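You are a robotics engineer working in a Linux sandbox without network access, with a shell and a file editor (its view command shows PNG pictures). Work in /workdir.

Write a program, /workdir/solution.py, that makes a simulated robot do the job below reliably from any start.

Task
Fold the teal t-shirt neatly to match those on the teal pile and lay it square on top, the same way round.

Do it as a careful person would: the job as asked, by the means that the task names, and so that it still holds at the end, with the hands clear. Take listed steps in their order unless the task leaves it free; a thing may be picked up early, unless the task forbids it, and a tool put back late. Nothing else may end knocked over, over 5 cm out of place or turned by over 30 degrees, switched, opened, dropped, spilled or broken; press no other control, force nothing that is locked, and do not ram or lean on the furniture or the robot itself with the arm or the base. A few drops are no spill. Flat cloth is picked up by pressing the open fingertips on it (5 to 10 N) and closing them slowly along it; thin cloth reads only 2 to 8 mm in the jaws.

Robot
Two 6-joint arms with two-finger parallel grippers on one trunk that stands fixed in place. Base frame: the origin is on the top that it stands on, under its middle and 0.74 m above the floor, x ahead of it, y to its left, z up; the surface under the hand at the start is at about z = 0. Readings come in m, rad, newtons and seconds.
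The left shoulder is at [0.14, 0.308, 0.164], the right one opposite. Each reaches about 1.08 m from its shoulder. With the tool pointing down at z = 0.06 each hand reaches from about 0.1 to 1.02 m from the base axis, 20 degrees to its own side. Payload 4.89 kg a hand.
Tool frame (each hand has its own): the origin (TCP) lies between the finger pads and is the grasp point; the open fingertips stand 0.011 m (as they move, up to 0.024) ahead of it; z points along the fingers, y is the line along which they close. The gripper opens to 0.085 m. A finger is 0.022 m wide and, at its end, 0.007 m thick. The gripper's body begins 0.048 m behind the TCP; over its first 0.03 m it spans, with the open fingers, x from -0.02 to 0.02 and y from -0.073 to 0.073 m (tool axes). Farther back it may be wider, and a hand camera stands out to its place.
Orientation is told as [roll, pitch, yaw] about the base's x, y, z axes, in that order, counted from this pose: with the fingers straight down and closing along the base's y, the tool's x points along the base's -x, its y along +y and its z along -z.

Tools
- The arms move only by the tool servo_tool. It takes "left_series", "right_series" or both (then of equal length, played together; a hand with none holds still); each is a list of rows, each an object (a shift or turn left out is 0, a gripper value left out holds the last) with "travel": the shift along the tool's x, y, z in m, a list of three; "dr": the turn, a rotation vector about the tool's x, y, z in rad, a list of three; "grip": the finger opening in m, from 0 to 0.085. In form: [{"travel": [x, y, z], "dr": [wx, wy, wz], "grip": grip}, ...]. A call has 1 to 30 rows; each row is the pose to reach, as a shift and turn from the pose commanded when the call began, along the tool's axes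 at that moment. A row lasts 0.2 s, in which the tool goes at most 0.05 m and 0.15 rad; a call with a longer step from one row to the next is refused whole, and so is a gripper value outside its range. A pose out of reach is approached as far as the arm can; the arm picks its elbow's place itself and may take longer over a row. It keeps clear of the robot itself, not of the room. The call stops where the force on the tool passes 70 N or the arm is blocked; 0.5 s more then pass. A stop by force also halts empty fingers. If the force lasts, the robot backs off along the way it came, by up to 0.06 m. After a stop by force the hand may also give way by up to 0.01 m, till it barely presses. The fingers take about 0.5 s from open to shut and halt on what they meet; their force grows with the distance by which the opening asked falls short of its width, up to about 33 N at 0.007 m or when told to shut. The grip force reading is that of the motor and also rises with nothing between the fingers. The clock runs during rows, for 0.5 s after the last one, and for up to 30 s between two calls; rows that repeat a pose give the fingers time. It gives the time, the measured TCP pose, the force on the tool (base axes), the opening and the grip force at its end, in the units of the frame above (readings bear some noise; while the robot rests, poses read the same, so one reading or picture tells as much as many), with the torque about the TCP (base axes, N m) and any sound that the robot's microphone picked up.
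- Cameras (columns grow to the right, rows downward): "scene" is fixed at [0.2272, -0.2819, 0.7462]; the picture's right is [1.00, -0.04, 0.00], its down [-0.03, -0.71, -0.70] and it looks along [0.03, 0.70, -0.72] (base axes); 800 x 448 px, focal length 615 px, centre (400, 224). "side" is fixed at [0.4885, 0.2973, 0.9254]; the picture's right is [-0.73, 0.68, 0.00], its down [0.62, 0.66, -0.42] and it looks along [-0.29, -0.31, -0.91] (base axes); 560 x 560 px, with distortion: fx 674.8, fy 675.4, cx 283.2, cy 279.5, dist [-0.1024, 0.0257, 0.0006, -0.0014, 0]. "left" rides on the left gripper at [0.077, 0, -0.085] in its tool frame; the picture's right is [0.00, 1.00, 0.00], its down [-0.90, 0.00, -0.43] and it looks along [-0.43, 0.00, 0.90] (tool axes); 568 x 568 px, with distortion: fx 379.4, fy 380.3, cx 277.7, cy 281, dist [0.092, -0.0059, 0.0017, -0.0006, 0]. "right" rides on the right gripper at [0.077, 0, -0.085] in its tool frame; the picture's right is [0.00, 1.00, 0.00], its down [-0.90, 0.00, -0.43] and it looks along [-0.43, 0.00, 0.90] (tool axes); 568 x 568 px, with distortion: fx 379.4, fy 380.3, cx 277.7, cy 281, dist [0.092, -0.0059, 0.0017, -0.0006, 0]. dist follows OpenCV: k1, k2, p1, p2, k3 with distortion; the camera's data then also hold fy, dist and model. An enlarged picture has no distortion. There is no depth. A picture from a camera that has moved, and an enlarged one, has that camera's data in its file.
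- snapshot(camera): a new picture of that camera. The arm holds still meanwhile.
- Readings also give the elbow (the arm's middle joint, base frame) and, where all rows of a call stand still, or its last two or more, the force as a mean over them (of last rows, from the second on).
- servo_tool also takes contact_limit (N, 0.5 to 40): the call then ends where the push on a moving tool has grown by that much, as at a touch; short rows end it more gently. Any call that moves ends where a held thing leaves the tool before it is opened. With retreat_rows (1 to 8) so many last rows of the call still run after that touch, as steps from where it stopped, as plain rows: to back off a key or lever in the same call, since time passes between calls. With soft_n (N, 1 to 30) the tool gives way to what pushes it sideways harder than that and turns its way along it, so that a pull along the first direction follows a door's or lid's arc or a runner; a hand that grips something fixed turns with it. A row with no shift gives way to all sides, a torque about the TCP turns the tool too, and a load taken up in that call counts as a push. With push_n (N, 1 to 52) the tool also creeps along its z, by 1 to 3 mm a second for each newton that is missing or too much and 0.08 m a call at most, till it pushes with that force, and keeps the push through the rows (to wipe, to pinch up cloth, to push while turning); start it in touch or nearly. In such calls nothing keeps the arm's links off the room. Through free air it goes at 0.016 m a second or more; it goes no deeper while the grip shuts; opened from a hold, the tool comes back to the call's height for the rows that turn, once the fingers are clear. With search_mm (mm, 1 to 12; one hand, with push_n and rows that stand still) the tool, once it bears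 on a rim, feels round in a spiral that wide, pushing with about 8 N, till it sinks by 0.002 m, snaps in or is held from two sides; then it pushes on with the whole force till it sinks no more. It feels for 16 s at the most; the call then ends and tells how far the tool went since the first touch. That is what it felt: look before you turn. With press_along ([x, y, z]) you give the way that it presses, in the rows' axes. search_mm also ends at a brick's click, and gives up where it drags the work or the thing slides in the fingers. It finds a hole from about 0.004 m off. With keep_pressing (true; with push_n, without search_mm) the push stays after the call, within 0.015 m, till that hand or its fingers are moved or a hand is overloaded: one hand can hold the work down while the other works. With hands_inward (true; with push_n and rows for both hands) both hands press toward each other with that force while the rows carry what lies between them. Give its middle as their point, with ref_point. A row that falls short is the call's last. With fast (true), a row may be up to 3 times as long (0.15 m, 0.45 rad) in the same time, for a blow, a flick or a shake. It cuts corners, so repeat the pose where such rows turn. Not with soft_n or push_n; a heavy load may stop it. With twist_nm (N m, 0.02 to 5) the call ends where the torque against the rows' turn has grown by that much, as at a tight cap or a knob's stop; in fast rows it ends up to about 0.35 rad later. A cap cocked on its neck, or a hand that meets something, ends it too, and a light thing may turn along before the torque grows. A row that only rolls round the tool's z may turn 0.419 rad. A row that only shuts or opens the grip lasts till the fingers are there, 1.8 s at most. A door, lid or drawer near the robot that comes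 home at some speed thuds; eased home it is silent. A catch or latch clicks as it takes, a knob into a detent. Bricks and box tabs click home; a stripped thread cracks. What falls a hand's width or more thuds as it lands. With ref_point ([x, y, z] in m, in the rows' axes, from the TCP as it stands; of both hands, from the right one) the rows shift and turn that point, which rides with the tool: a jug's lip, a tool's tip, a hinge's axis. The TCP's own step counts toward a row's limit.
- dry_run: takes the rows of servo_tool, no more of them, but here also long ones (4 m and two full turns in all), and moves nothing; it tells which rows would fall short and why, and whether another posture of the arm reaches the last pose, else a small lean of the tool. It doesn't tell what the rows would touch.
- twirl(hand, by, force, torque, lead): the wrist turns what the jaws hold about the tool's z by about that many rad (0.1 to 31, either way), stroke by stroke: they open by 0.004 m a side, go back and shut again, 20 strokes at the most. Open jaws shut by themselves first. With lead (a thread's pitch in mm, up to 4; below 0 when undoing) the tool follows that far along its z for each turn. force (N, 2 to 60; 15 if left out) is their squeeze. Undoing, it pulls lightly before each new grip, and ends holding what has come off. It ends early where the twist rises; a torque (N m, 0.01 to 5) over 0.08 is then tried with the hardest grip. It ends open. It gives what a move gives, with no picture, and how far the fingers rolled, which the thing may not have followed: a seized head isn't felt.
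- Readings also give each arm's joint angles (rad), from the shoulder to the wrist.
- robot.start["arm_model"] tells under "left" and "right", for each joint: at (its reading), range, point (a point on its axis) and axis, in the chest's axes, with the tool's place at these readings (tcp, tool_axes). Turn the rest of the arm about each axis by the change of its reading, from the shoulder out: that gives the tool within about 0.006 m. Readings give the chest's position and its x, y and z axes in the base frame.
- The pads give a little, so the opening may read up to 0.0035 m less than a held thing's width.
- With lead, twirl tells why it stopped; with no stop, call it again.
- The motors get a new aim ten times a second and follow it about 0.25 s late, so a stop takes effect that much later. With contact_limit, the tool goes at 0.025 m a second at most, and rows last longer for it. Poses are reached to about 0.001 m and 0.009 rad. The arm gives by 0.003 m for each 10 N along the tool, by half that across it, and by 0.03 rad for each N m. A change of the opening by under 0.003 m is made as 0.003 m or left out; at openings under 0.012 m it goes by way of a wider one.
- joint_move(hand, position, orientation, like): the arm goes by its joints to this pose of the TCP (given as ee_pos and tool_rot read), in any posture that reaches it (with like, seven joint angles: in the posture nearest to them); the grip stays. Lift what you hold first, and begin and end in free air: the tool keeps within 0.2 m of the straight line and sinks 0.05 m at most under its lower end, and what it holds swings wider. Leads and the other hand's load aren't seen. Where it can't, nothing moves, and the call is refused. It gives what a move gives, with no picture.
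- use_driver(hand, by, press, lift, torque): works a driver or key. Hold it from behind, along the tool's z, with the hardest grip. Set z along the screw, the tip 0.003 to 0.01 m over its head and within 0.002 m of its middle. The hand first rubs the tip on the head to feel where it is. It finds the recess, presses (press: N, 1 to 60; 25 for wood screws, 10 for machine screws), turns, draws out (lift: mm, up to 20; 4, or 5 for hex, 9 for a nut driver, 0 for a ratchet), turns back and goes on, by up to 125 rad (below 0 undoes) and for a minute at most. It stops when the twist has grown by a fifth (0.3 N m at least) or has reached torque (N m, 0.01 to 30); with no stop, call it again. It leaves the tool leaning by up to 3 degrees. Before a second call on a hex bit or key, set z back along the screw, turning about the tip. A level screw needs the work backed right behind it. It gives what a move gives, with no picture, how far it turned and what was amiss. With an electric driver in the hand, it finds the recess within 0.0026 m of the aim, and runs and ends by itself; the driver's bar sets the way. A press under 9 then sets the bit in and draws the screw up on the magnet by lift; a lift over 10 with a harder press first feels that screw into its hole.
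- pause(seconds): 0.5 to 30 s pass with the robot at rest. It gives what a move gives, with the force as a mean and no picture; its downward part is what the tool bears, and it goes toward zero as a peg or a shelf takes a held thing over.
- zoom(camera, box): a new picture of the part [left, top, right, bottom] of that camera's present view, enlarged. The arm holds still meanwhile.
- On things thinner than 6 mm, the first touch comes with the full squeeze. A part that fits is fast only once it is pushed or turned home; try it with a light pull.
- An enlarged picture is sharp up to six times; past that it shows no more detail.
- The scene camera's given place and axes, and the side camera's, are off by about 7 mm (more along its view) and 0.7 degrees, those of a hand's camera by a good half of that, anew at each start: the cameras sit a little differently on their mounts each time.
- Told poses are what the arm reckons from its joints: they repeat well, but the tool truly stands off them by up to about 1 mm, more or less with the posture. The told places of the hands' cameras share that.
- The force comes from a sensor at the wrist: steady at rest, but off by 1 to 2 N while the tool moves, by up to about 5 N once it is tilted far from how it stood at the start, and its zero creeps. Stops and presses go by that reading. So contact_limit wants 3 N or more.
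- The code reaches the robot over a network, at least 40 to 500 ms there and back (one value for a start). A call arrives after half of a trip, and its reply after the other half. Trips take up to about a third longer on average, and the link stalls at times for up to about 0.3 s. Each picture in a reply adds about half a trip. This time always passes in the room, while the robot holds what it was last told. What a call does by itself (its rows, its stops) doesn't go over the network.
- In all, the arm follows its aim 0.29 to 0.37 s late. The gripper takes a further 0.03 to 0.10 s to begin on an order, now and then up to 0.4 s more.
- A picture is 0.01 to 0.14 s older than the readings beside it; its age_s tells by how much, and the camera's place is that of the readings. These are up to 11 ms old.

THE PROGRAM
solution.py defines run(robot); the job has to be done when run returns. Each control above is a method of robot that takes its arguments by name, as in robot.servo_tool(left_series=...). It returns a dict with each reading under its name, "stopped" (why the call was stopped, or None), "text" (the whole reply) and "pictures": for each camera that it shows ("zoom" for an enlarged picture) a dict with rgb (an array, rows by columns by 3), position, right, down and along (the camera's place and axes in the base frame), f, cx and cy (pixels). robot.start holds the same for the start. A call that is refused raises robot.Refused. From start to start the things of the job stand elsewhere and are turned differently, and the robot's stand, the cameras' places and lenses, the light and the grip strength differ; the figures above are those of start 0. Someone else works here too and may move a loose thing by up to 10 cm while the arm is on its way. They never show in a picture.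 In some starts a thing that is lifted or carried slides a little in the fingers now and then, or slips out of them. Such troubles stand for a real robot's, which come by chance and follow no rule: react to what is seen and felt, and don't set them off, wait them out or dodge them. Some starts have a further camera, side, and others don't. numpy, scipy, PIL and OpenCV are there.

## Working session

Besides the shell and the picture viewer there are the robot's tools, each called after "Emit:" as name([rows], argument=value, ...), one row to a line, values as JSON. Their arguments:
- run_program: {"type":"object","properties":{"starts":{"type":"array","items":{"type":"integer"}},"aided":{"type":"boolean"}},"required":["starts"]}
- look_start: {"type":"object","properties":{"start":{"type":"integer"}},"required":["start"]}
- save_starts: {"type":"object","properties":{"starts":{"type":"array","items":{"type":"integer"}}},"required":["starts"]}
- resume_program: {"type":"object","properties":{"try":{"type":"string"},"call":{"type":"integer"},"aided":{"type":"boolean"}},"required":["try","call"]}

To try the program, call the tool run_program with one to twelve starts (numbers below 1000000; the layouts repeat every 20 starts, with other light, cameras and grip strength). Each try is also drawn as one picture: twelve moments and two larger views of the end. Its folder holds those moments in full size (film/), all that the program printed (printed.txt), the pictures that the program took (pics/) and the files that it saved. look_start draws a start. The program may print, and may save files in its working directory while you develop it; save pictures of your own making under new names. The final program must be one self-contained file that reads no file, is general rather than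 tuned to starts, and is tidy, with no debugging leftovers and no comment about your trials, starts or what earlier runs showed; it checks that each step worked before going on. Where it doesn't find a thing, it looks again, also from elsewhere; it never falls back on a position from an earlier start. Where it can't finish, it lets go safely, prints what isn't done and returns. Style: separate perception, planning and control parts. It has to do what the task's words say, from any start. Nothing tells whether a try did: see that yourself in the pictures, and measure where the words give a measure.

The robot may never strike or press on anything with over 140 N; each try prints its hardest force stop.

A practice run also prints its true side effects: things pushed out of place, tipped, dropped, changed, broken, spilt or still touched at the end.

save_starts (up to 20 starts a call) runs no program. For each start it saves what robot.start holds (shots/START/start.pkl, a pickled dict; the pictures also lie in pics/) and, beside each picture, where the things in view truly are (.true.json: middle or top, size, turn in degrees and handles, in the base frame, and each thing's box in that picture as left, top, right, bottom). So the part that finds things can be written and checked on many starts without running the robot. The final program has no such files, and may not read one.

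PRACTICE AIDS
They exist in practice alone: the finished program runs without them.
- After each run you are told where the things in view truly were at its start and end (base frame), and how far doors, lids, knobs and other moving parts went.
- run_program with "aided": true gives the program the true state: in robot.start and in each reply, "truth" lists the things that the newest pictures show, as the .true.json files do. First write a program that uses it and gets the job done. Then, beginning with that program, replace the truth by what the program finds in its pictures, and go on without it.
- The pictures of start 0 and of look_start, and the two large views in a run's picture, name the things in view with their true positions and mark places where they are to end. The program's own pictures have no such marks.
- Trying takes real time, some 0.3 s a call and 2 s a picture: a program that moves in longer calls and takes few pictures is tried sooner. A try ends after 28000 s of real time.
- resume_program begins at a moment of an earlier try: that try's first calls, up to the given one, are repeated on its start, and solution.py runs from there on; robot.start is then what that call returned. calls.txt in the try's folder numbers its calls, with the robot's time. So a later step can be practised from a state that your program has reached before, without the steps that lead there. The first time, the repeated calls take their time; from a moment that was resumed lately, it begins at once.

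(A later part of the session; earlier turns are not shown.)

```bash
cd /workdir; cat dev/src/vision.py dev/src/shapes.py
```

```text
from kinematics import *
import itertools
import cv2
from scipy import ndimage, optimize


class View:
    """A picture with its camera; offset corrects the camera's mounting (shift, turn in its own axes)."""

    def __init__(self, picture, offset=np.zeros(6)):
        self.picture, self.rgb = picture, picture["rgb"]
        told = np.array([picture["right"], picture["down"], picture["along"]], float).T
        self.origin = np.array(picture["position"]) + told @ offset[:3]
        self.axes = told @ Rotation.from_rotvec(offset[3:]).as_matrix()
        self.matrix = np.array([[picture["f"], 0, picture["cx"]],
                                [0, picture.get("fy", picture["f"]), picture["cy"]], [0, 0, 1.0]])
        self.distortion = np.array(picture.get("dist", np.zeros(5)), float)

    def project(self, points):
        local = (points - self.origin) @ self.axes
        depth = np.maximum(local[..., 2], 1e-3)
        u, v = np.clip(local[..., 0] / depth, -2, 2), np.clip(local[..., 1] / depth, -2, 2)
        k1, k2, p1, p2, _ = self.distortion
        r2 = u * u + v * v
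        gain = 1 + k1 * r2 + k2 * r2 * r2
        u, v = (u * gain + 2 * p1 * u * v + p2 * (r2 + 2 * u * u), v * gain + 2 * p2 * u * v + p1 * (r2 + 2 * v * v))
        return np.stack([u, v], -1) * np.diag(self.matrix)[:2] + self.matrix[:2, 2]

    def rays(self, pixels):
        flat = cv2.undistortPoints(np.asarray(pixels, float).reshape(-1, 1, 2), self.matrix, self.distortion)[:, 0]
        return unit(np.c_[flat, np.ones(len(flat))] @ self.axes.T)

    def on_plane(self, pixels, z):
        rays = self.rays(pixels)
        return (self.origin + rays * ((z - self.origin[Z]) / rays[:, Z:]))[:, :2]


class TopMap:
    """A view redrawn on a level plane: rows run along the base's x, columns along its y."""

    def __init__(self, view, z, low=(-0.1, -0.8), high=(0.9, 0.9), cell=0.002):
        self.view, self.z, self.low, self.cell = view, z, np.array(low, float), cell
        xs, ys = np.meshgrid(np.arange(low[0], high[0], cell), np.arange(low[1], high[1], cell), indexing="ij")
        self.places = np.stack([xs, ys], -1)
        self.pixels = view.project(np.stack([xs, ys, np.full_like(xs, z)], -1)).astype(np.float32)
        self.rgb = self.redraw(view.rgb)
        self.seen = self.redraw(unblocked(view.rgb).astype(np.uint8) * 255) > 250

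    def redraw(self, image):
        return cv2.remap(image, self.pixels[..., 0], self.pixels[..., 1], cv2.INTER_LINEAR)

    def index(self, places):
        return (np.asarray(places) - self.low) / self.cell

    def sample(self, field, places, order=1):
        return ndimage.map_coordinates(field, np.moveaxis(self.index(places), -1, 0), order=order, mode="nearest")


def unblocked(rgb):
    """Pixels of a hand camera that its open fingers leave free."""
    rows, columns = np.indices(rgb.shape[:2]) / rgb.shape[0]
    return ~((rows > 0.595) & (np.abs(columns - 0.49) > 0.215)) & (rows < 0.93)


def tealness(rgb):
    red, green, blue = np.moveaxis(cv2.GaussianBlur(rgb, (0, 0), 0.7).astype(np.float32), -1, 0)
    score = (np.minimum(green, 1.25 * blue) - red) / (green + red + 10)
    return np.where(blue < 1.12 * green + 2, score, 0)


def table_edges(view):
    """Where the table ends: x of the wall and y of its left edge (None where not seen)."""
    top = TopMap(view, 0.0, (0.2, -0.4), (0.9, 0.9))
    shade = np.log(top.rgb.astype(np.float32) + 10)
    usable = top.seen & ~ndimage.binary_dilation(tealness(top.rgb) > 0.1, iterations=10)
    xs, ys = top.places[:, 0, X], top.places[0, :, Y]

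    def first_line(axis, along, allowed, least):
        change = np.abs(ndimage.gaussian_filter1d(shade, 1.5, axis=axis, order=1)).sum(-1)
        valid = ndimage.binary_erosion(usable & allowed, iterations=5)
        profile = np.array([np.percentile(c[v], 30) if v.sum() > 30 else 0
                            for c, v in zip(np.moveaxis(change, axis, 0), np.moveaxis(valid, axis, 0))])
        if profile.max() < least:
            return None
        return float(along[np.argmax(profile > 0.6 * profile.max())])

    wall = first_line(0, xs, (xs[:, None] > 0.5) & (ys < 0.45), 0.03)
    left = first_line(1, ys, (xs[:, None] < (wall or 0.6) - 0.02) & (ys > 0.35), 0.05)
    return wall, left


class TableGrain:
    """The fine pattern of the bare table top in a view."""

    PATCH, REACH = 16, 12

    def __init__(self, view, wall):
        self.top = TopMap(view, 0.0, (0.1, -0.5), (wall + 0.01, 0.5))
        shade = np.log(self.top.rgb.astype(np.float32).mean(-1) + 10)
        fine = cv2.GaussianBlur(shade, (0, 0), 0.8) - cv2.GaussianBlur(shade, (0, 0), 2.5)
        plain = self.top.seen & (np.abs(fine) < 0.04) & (tealness(self.top.rgb) < 0.08)
        self.bare = ndimage.binary_erosion(plain, iterations=7)
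        self.pattern = np.clip(fine, -0.012, 0.012) * self.bare

    def twins(self, other):
        """Pairs of pixels, of this view and the other, that show the same spot."""
        half, rim, pairs = self.PATCH, self.PATCH + self.REACH, []
        shared = cv2.blur((self.bare & other.bare).astype(np.float32), (2 * half, 2 * half))
        for i, j in itertools.product(*(range(rim, count - rim, 20) for count in shared.shape)):
            if shared[i, j] < 0.85:
                continue
            scores = cv2.matchTemplate(other.pattern[i - rim:i + rim, j - rim:j + rim],
                                       self.pattern[i - half:i + half, j - half:j + half], cv2.TM_CCOEFF_NORMED)
            row, column = np.unravel_index(scores[1:-1, 1:-1].argmax(), np.subtract(scores.shape, 2))
            peak = scores[row:row + 3, column:column + 3]
            if peak[1, 1] > 0.35 and peak.argmax() == 4:
                finer = [(c - a) / (4 * b - 2 * a - 2 * c) for a, b, c in (peak[:, 1], peak[1])]
                place = self.top.places[i, j] + self.top.cell * (np.add((row, column), finer) + 1 - self.REACH)
                pairs.append((self.top.pixels[i, j], other.top.view.project(np.r_[place, 0])))
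        return np.reshape(pairs, (-1, 2, 2))


def camera_offsets(shots, wall):
    """How each hand's camera sits on its mount, from (hand, picture) pairs that show the table."""
    grains = [TableGrain(View(picture), wall) for _, picture in shots]
    twins = [(a, b, grains[a].twins(grains[b])) for a, b in itertools.combinations(range(len(shots)), 2)]

    def offsets(guess):
        return dict(zip(HANDS, guess.reshape(2, 6) * np.repeat([0.004, 0.005], 3)))

    def gaps(guess):
        views = [View(picture, offsets(guess)[hand]) for hand, picture in shots]
        return np.vstack([np.zeros((0, 2))] + [views[a].on_plane(pairs[:, 0], 0) - views[b].on_plane(pairs[:, 1], 0)
                                               for a, b, pairs in twins if len(pairs)])

    guess, scale = np.zeros(12), 0.005
    for _ in range(6):
        guess = optimize.least_squares(lambda g: np.r_[g, np.ravel(gaps(g) / scale)], guess).x
        scale = np.hypot(np.linalg.norm(gaps(guess), axis=1, keepdims=True), 0.001)
    print("calibration", len(scale), np.sum(scale < 0.002), np.median(scale), file=open("log.txt", "a"))
    return offsets(guess * (np.sum(scale < 0.002) >= 40))
from vision import *

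# One half of the flat shirt: (u, d) is how far a point lies to the side of and below the collar.
HALF_WIDTH, LENGTH = 0.177, 0.47
TIP, HEM = (0.273, 0.112), (0.173, LENGTH)
NECKLINE = [(0.0, 0.01), (0.035, 0.007), (0.055, 0.0), (0.077, 0.017)]
SLEEVE = [(0.163, 0.045), TIP, (0.22, 0.205), (0.181, 0.198)]
COLLAR = [(-u, d) for u, d in NECKLINE[:0:-1]] + NECKLINE
FLANK = [(0.179, 0.36), HEM, (0.0, LENGTH)]
HALF_SHIRT = np.array(NECKLINE + SLEEVE + FLANK)
FOLDED = np.array([0.208, 0.238])
PILE_HEIGHT = 0.04


def mirrored(points):
    return np.array(points)[::-1] * (-1, 1)


def traced(corners, spacing=0.008):
    """Evenly spaced points along a part of an outline that runs anticlockwise in (u, d)."""
    corners = np.array(corners, float)
    run = np.r_[0, np.cumsum(np.linalg.norm(np.diff(corners, axis=0), axis=1))]
    at = np.arange(spacing / 2, run[-1], spacing)
    return np.c_[np.interp(at, run, corners[:, 0]), np.interp(at, run, corners[:, 1])]


class Placement:
    """Where a shape lies: its origin and the heading of its d axis; u points to the left of that."""

    def __init__(self, origin, angle, score=1.0):
        self.origin, self.angle, self.score = np.array(origin, float), float(wrap(angle)), score
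        self.axes = np.array([direction(angle + np.pi / 2), direction(angle)])

    def world(self, points):
        return self.origin + np.asarray(points, float) @ self.axes

    def local(self, places):
        return (np.asarray(places) - self.origin) @ self.axes.T


class Blob:
    """One patch of teal cloth in a top map."""

    def __init__(self, top, mask):
        self.top, self.mask = top, mask
        self.area = mask.sum() * top.cell ** 2
        self.centre = top.places[mask].mean(0)
        self.tealness = np.median(tealness(top.rgb)[mask])
        inner, outer = (cv2.distanceTransform(m.astype(np.uint8), cv2.DIST_L2, 5) for m in (mask, ~mask))
        self.depth = cv2.GaussianBlur(np.where(mask, inner - 0.5, 0.5 - outer) * top.cell, (0, 0), 1.0)
        contours = cv2.findContours(mask.astype(np.uint8), cv2.RETR_EXTERNAL, cv2.CHAIN_APPROX_NONE)[0]
        self.contour = max(contours, key=len)[:, 0, ::-1] * top.cell + top.low
        self.cut_off = (ndimage.binary_dilation(mask, iterations=2) & ~top.seen).sum() * top.cell

    def inside(self, places):
        """Signed distance from the outline, positive on the cloth."""
        return self.top.sample(self.depth, places)

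    def surroundings(self, margin):
        """Eight places round the blob."""
        ways = direction(np.arange(8) * np.pi / 4).T
        return self.contour[(self.contour @ ways.T).argmax(0)] + margin * ways

    def hull(self):
        corners = cv2.convexHull(np.int32(np.round(self.top.index(self.contour)))[:, ::-1].copy())
        return Blob(self.top, cv2.fillConvexPoly(np.zeros(self.mask.shape, np.uint8), corners, 1) > 0)

    def printed(self):
        """Places where the white print shows."""
        brightness = self.top.rgb[..., 0].astype(np.float32)
        return self.top.places[(self.depth > 0.008) & (brightness > 1.9 * np.median(brightness[self.mask]))]

    def shows_print(self):
        return len(self.printed()) * self.top.cell ** 2 > 0.0006

    def fit(self, points, near=None):
        """Lays a traced outline onto this one, anywhere or starting from the placement near."""
        tangents = unit(np.gradient(points, axis=0))
        inward = tangents[:, ::-1] * (-1, 1)
        probes, wanted = np.vstack([points, points + 0.012 * inward]), np.repeat([0, 0.011], len(points))

        def errors(pose):
            turn = pose[..., 2, None]
            u, d = probes.T
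            places = np.stack([d * np.cos(turn) - u * np.sin(turn), d * np.sin(turn) + u * np.cos(turn)], -1)
            return self.inside(places + pose[..., None, :2]) - wanted

        guesses = np.array([[*near.origin, near.angle]]) if near else self._guesses(points, tangents)
        guesses = guesses[np.argsort(np.minimum(np.abs(errors(guesses)), 0.02).sum(1))[:12]]
        poses = np.array([optimize.least_squares(errors, guess, loss="cauchy", f_scale=0.004, x_scale=(1, 1, 5),
                                                 max_nfev=25).x for guess in guesses])
        scores = np.exp(-(errors(poses) / 0.007) ** 2).mean(1)
        best = poses[scores.argmax()]
        return Placement(best[:2], best[2], float(scores.max()))

    def _guesses(self, points, tangents):
        places = self.contour[::3]
        along = np.roll(self.contour, -5, 0)[::3] - np.roll(self.contour, 5, 0)[::3]
        guesses = []
        for index in np.linspace(2, len(points) - 3, 8).astype(int):
            (u, d), slope = points[index], heading(tangents[index, ::-1])
            for turn in np.arctan2(along[:, Y], along[:, X]) - slope + np.array([[0], [np.pi]]):
                shift = np.c_[d * np.cos(turn) - u * np.sin(turn), d * np.sin(turn) + u * np.cos(turn)]
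                guesses.append(np.c_[places - shift, turn])
        return np.vstack(guesses)

    def edge(self, starts, way, reach=0.2):
        """How far one gets from places on the cloth along a direction before leaving it."""
        steps = np.arange(0, reach, 0.001)
        depth = self.inside(np.asarray(starts)[..., None, :] + steps[:, None] * way)
        return steps[np.argmax(np.concatenate([depth[..., :-1] < 0, depth[..., :1] < 1], -1), -1)]

    def tips(self):
        """Corners of the outline as (place, outward heading), the most protruding first."""
        span = int(0.045 / self.top.cell / 1.1)
        middles = (np.roll(self.contour, span, 0) + np.roll(self.contour, -span, 0)) / 2
        sharpness = np.linalg.norm(self.contour - middles, axis=1) * (self.inside(middles) > 0)
        worth = np.linalg.norm(self.contour - self.centre, axis=1) + 2 * sharpness
        peaks = np.flatnonzero((worth == ndimage.maximum_filter1d(worth, 2 * span, mode="wrap")) & (sharpness > 0.008))
        return [(self.contour[i], heading(self.contour[i] - middles[i])) for i in peaks[np.argsort(-worth[peaks])]]


def teal_blobs(view, z, without=None):
    """Teal patches at a height, the largest first; without is a polygon to leave out."""
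    top = TopMap(view, z)
    teal = tealness(top.rgb)
    mask = ((teal > 0.5 * np.median(teal[teal > 0.08]) if (teal > 0.08).any() else teal > 1) & top.seen).astype(np.uint8)
    if without is not None:
        cv2.fillConvexPoly(mask, np.int32(np.round(top.index(without)))[:, ::-1], 0)
    mask = cv2.medianBlur(mask, 3)
    mask = cv2.morphologyEx(mask, cv2.MORPH_CLOSE, cv2.getStructuringElement(cv2.MORPH_ELLIPSE, (11, 11)))
    labels, count = ndimage.label(ndimage.binary_fill_holes(mask))
    sizes = np.bincount(labels.ravel(), minlength=count + 1)[1:] * top.cell ** 2
    return [Blob(top, labels == i + 1) for i in np.argsort(-sizes) if sizes[i] > 0.003]


def rectangle(size, margin=0.0):
    return np.array([[-1, -1], [1, -1], [1, 1], [-1, 1]]) * (np.array(size) / 2 + margin)


def bounding_box(blob, angle):
    """The tightest rectangle round a blob, its d axis near a heading: (placement of its middle, size)."""
    middle, _, degrees = cv2.minAreaRect(blob.contour.astype(np.float32))
    angle += wrap(4 * (np.radians(degrees) - angle)) / 4
    box = Placement(middle, angle)
    size = np.ptp(box.local(blob.contour), axis=0)
    box.score = blob.area / size.prod()
    return box, size


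def centred(blob, box, size):
    """A box moved onto the line midway between a blob's sides, and the blob's mean width there."""
    depths = np.linspace(0.05 - size[1] / 2, size[1] / 2 - 0.025, 11)
    left, right = (blob.edge(box.world(np.c_[0 * depths, depths]), side * box.axes[0]) for side in (1, -1))
    slope, middle = np.polyfit(depths, (left - right) / 2, 1)
    return Placement(box.world((middle, 0)), box.angle + np.arctan(slope), box.score), np.mean(left + right)


def find_folded(blob):
    """Placement of a folded shirt lying face up: the origin in its middle, d pointing away from the collar."""
    hull = blob.hull()
    box, size = bounding_box(hull, 0.0)
    if not blob.shows_print() or np.abs(size - FOLDED.mean()).max() > 0.07:
        return None
    ink = box.local(blob.printed()).mean(0)
    box, size = bounding_box(hull, box.angle + heading(ink[::-1]))
    box.score = min(box.score, blob.area / hull.area)
    return box


def flat_tips(blob, other):
    """Tips of a blob, those first that a view from elsewhere shows in the same place: they lie on the table."""
    others = np.array([place for place, _ in other.tips()]).reshape(-1, 2)

    def worth(tip):
        parallax = np.linalg.norm(others - tip[0], axis=1).min(initial=0.05)
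        return np.linalg.norm(tip[0] - blob.centre) - 2 * max(parallax - 0.01, 0)

    return sorted(blob.tips(), key=worth, reverse=True)


def sided(points, side):
    return np.array(points) if side > 0 else mirrored(points)


def find_sleeve(blob):
    """Placement of a shirt whose collar and one sleeve lie open, and that sleeve's side."""
    fits = {side: blob.fit(traced(sided(COLLAR + SLEEVE, side), 0.006)) for side in (1, -1)}
    side = max(fits, key=lambda s: fits[s].score)
    return fits[side], side


class OpenSide:
    """A shirt with one whole side spread out: its placements as told by collar, sleeve and hem corner."""

    def __init__(self, blob, side):
        self.side = side
        self.whole = blob.fit(traced(sided(COLLAR + SLEEVE + FLANK, side)))
        self.collar, self.sleeve, self.hem = (
            blob.fit(traced(sided(part, side), 0.004), self.whole)
            for part in (COLLAR + [SLEEVE[0]], [(0.195, 0.065), TIP, (0.226, 0.195)], FLANK[:2] + [(0.09, LENGTH)]))
        self.span = np.linalg.norm(self.sleeve.world(np.multiply(TIP, (side, 1)))
                                   - self.hem.world(np.multiply(HEM, (side, 1))))
        self.found = (self.whole.score > 0.38 and min(self.sleeve.score, self.hem.score) > 0.7
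                      and 0.3 < self.span < 0.41)


def corner_marks(blob, tip, angle):
    """How square a corner is, how plainly a seam shows along either edge, and how creased it is."""
    corner = blob.fit(traced([(0, 0.05), (0, 0), (0.05, 0)], 0.004), Placement(tip, angle + 0.75 * np.pi))
    steps = np.arange(-0.01, 0.07, 0.001)
    places = corner.world(np.stack(np.meshgrid(steps, steps, indexing="ij"), -1))
    pixels = blob.top.view.project(np.dstack([places, np.full(places.shape[:2], blob.top.z)])).astype(np.float32)
    patch = cv2.remap(blob.top.view.rgb, pixels[..., 0], pixels[..., 1], cv2.INTER_LINEAR)
    shade = np.log(patch[..., 1:].mean(-1) + 5)
    dip = ndimage.gaussian_filter(shade, 3.5) - ndimage.gaussian_filter(shade, 0.8)
    return (corner.score, dip[35:62, 20:32].mean(0).max(), dip[20:32, 35:62].mean(1).max(),
            np.percentile(np.abs(dip[32:62, 32:62]), 97))


def corner_lies_open(blob, tip, angle):
    """Whether a tip is a single, untwisted corner: its hem seam then shows on its right."""
    score, seam, other, creases = corner_marks(blob, tip, angle)
    return score > 0.92 and seam > max(1.6 * other, 1.1 * creases)


def far_crease(blob, shirt, lax):
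    """Placement on the folded edge opposite an open side, if the shirt is neatly folded there."""
    whole, depths = shirt.whole, np.linspace(0.07, LENGTH - 0.05, 15)
    reach = blob.edge(whole.world(np.c_[0 * depths, depths]), -whole.axes[0], 0.3)
    slope, first = np.polyfit(depths, reach, 1)
    crease = Placement(whole.world((-first, 0)), whole.angle - np.arctan(slope))
    collar, corner = crease.local(shirt.collar.origin), crease.local(shirt.hem.world(HEM))
    hem = blob.edge(crease.world([(u, 0.3) for u in np.linspace(0.025, corner[0] - 0.025, 9)]), crease.axes[1], 0.3)
    errors = np.array([np.abs(reach - first - slope * depths).max(), collar[0] - FOLDED[0] / 2,
                       corner[0] - FOLDED[0] / 2 - HEM[0], corner[1] - collar[1] - LENGTH, np.ptp(hem)])
    print("crease", np.round(errors, 3), file=open("log.txt", "a"))
    return crease if shirt.collar.score > 0.7 / lax and (np.abs(errors) < lax * np.array([0.015, 0.025, 0.04, 0.045, 0.045])).all() else None


def is_strip(box, size, lax):
    return 1 - box.score < 0.16 * lax and (np.abs(size - (FOLDED[0] + 0.008, LENGTH + 0.005)) < lax * np.array([0.028, 0.04])).all()


def is_packet(box, size, lax):
    return 1 - box.score < 0.16 * lax and (np.abs(size - FOLDED - 0.008) < 0.028 * lax).all()


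def hem_corners(blob, box, size):
    """The corners at the hem's end of a strip, in the axes of its box."""
    corners = []
    for side in (1, -1):
        u = side * blob.edge(box.world((0, size[1] / 2 - 0.05)), side * box.axes[0])
        corners.append(np.array([u, blob.edge(box.world((u - 0.03 * side, 0)), box.axes[1], 0.3)]))
    return corners


def collar_edge(blob, box, u):
    """How far the edge at a packet's collar end lies from its middle, u to either side."""
    return blob.edge(box.world([(u, 0), (-u, 0)]), -box.axes[1]).mean()


def mismatch(blob, view, place):
    """Share of the surroundings of a place in which a close view contradicts a blob."""
    top = TopMap(view, blob.top.z, place - 0.09, place + 0.09, 0.003)
    depth = blob.inside(top.places)
    clear = top.seen & (top.pixels[..., 1] < 0.5 * len(view.rgb)) & (np.abs(depth) > 0.015)
    return ((tealness(top.rgb) > 0.5 * blob.tealness) != (depth > 0))[clear].sum() / (clear.sum() + 50)
```

```bash
cd /workdir; cat dev/src/moves.py
```

```text
from motion import *
from shapes import *

LEFT, RIGHT = HANDS
TUNE = dict(sleeve=(0.24, 0.118), c_sleeve=(0.21, 0.098), turn=(0.35, 0.75, 0.1), drag=0.055, brush=0.03, c_brush=0.04, f_brush=0.035,
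            arc=0.85, bulge=0.008, corner_in=0.055, corner_u=0.078,
            rows=6, hem_short=0.06, mu=0.6, drift=0.0, tilt=0.0, spread=0.0, unpleat=1.0, extra=0.0, hem_spread=0.0,
            ahead=0.012, late=0.0, apart=0.002, spy=False, low=0.018, watch=True, bottom=0.12, shift=0.0, top=0.05,
            tip_in=0.022, steady=25, c_lean=0.45, hem_u=0.03, hem_in=0.02, side_in=0.02, c_skew=0.0, lax=1.0, c_lead=0.0,
            A=(0.05, 0.006, 0), B=(0.05, 0.002, 8), C=(0.05, 0.002, 8), CS=(0.055, 0.002, 8), D=(0.04, 0.002, 8), E=(0.04, 0.004, 6), F=(0.073, 0.007, 8))

# anchor: where the inner finger holds the cloth still; angle: heading from there to the outer finger;
# thick: how high the cloth lies under the inner finger; press: force, or 0 for a light touch
Grasp = namedtuple("Grasp", "anchor angle opening thick press surface", defaults=(0.0,))


def sag(height, length):
    """By how much cloth that is dragged from a height falls short of its flat length."""
    friction = TUNE["mu"]
    if height >= length:
        return length
    lifted = np.sqrt((1 + friction ** 2) * height ** 2 + 2 * friction * height * length) - friction * height
    scale = friction * (length - lifted)
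    return lifted - scale * np.arcsinh(lifted / scale)


class Moves(Route):
    """The things that the hands do with cloth, as legs of a route."""

    HOVER = 0.11

    def __init__(self, cell, poses, first=None):
        """first names a hand that goes ahead of the other on ways through free air."""
        super().__init__(cell, poses)
        self.first = first

    def lean(self, hand, toward, amount, yaw=None):
        """Roll that points the fingers toward a heading."""
        return amount * np.sin(toward - (self.at(hand)[YAW] if yaw is None else yaw))

    def travel(self, goals):
        """Through free air."""
        low = [h for h in goals if self.at(h)[Z] < self.HOVER - 0.01 and "at" in goals[h]]
        if low:
            self.to({h: dict(z=self.HOVER, firm=1) for h in low}, step=0.06)
        for part in ([self.first], HANDS) if self.first in goals and len(goals) > 1 else (HANDS,):
            self.to({h: goals[h] for h in part if h in goals}, step=0.11, turn=0.36, curved=True)
        return self

    def pinch(self, grasps, yaws, idle=None):
        """Sets the fingertips on the cloth; the outer finger sweeps along it to the inner one."""
        press = max(grasp.press for grasp in grasps.values())
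        skim = 0.0 if press else 0.0015

        def poses(share, lift):
            goals = {}
            for hand, grasp in grasps.items():
                width = grasp.opening * (1 - share)
                place = grasp.anchor + width / 2 * direction(grasp.angle)
                goals[hand] = dict(at=(*place, grasp.surface + (grasp.thick + skim) / 2 + lift),
                                   roll=self.lean(hand, grasp.angle, (skim - grasp.thick) / max(width, 0.025), yaws[hand]),
                                   yaw=yaws[hand], pitch=0, grip=width if width > 0.012 else 0, firm=2)
            return goals

        above = poses(0, self.HOVER)
        if len(grasps) == 2 and np.linalg.norm(grasps[LEFT].anchor - grasps[RIGHT].anchor) < 0.2:
            self.travel({h: {**above[h], "at": np.add(above[h]["at"], (0, side * 0.06, 0.04))} for h, side in zip(HANDS, (1, -1))})
        self.travel({**(idle or {}), **above}).to({}).pause_here(watch=grasps)
        self.to(poses(0, 0.025), rows=2).to(poses(0, 0.02)).to(poses(0, 0.004)).pause_here()
        self.to(poses(0, 0), rows=4 if press else 2)
        for share in np.linspace(0, 1, TUNE["rows"] + 1)[1:]:
            self.to(poses(share, 0))
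        self.to(poses(1, 0.0002))
        if press:
            self.pause_here(push_n=press)
        return self.to(poses(1, 0.002)).to(poses(1, 0.012))

    def let_go(self, hands, away, stroke=0.03):
        """Opens so that the held edge falls toward a heading, and strokes it down."""
        way = np.r_[direction(away), 0]
        self.to({h: dict(at=self.at(h)[:3] + 0.02 * way + (0, 0, 0.003), grip=0.04, load=0,
                         roll=0.3 * self.at(h)[ROLL]) for h in hands}, rows=2)
        self.to({h: dict(at=self.at(h)[:3] + 0.003 * way) for h in hands})
        self.to({h: dict(at=self.at(h)[:3] + stroke * way + (0, 0, 0.004), roll=0) for h in hands}, rows=2)
        return self.to({h: dict(z=self.at(h)[Z] + 0.05) for h in hands}, rows=2)

    def drag(self, ends, lengths, way, heights, lag, surface=0.0, leans=(0.0, 0.45), rows=11, drift=0.0):
        """Lowers hanging cloth along a heading. Laid flat, it would have the hands at ends; it touches
        down lag short of that and drift to the right. heights gives each hand's first and last height."""
        for share in np.linspace(0, 1, rows + 1)[1:]:
            goals, aside = {}, drift * max(1 - share / 0.4, 0) * direction(way - np.pi / 2)
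            for hand, (top, bottom) in heights.items():
                z = bottom + (top - bottom) * (1 - share) ** 1.3
                short = sag(z, lengths[hand]) + lag * (1 - share)
                goals[hand] = dict(at=(*(ends[hand] - short * direction(way) + aside), surface + z),
                                   roll=self.lean(hand, way, np.interp(share, (0, 1), leans)), load=z * (share < 0.5))
            self.to(goals, step=0.07)
        return self

    def fold(self, ends, toward, height, rows, lean):
        """Swings held edges over to their ends; toward is the heading from there to the crease."""
        starts = {h: self.at(h)[:3].copy() for h in ends}
        for angle in np.linspace(0, np.pi, rows + 1)[1:]:
            share, goals = (1 - np.cos(angle)) / 2, {}
            for hand, end in ends.items():
                span = np.r_[end, height] - starts[hand]
                arch = TUNE["arc"] * max(np.linalg.norm(span[:2]) / 2 - 0.01, 0) * np.sin(angle)
                goals[hand] = dict(at=starts[hand] + share * span + (0, 0, arch),
                                   roll=self.lean(hand, toward, lean * angle / np.pi))
            self.to(goals, step=0.07)
        return self
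```

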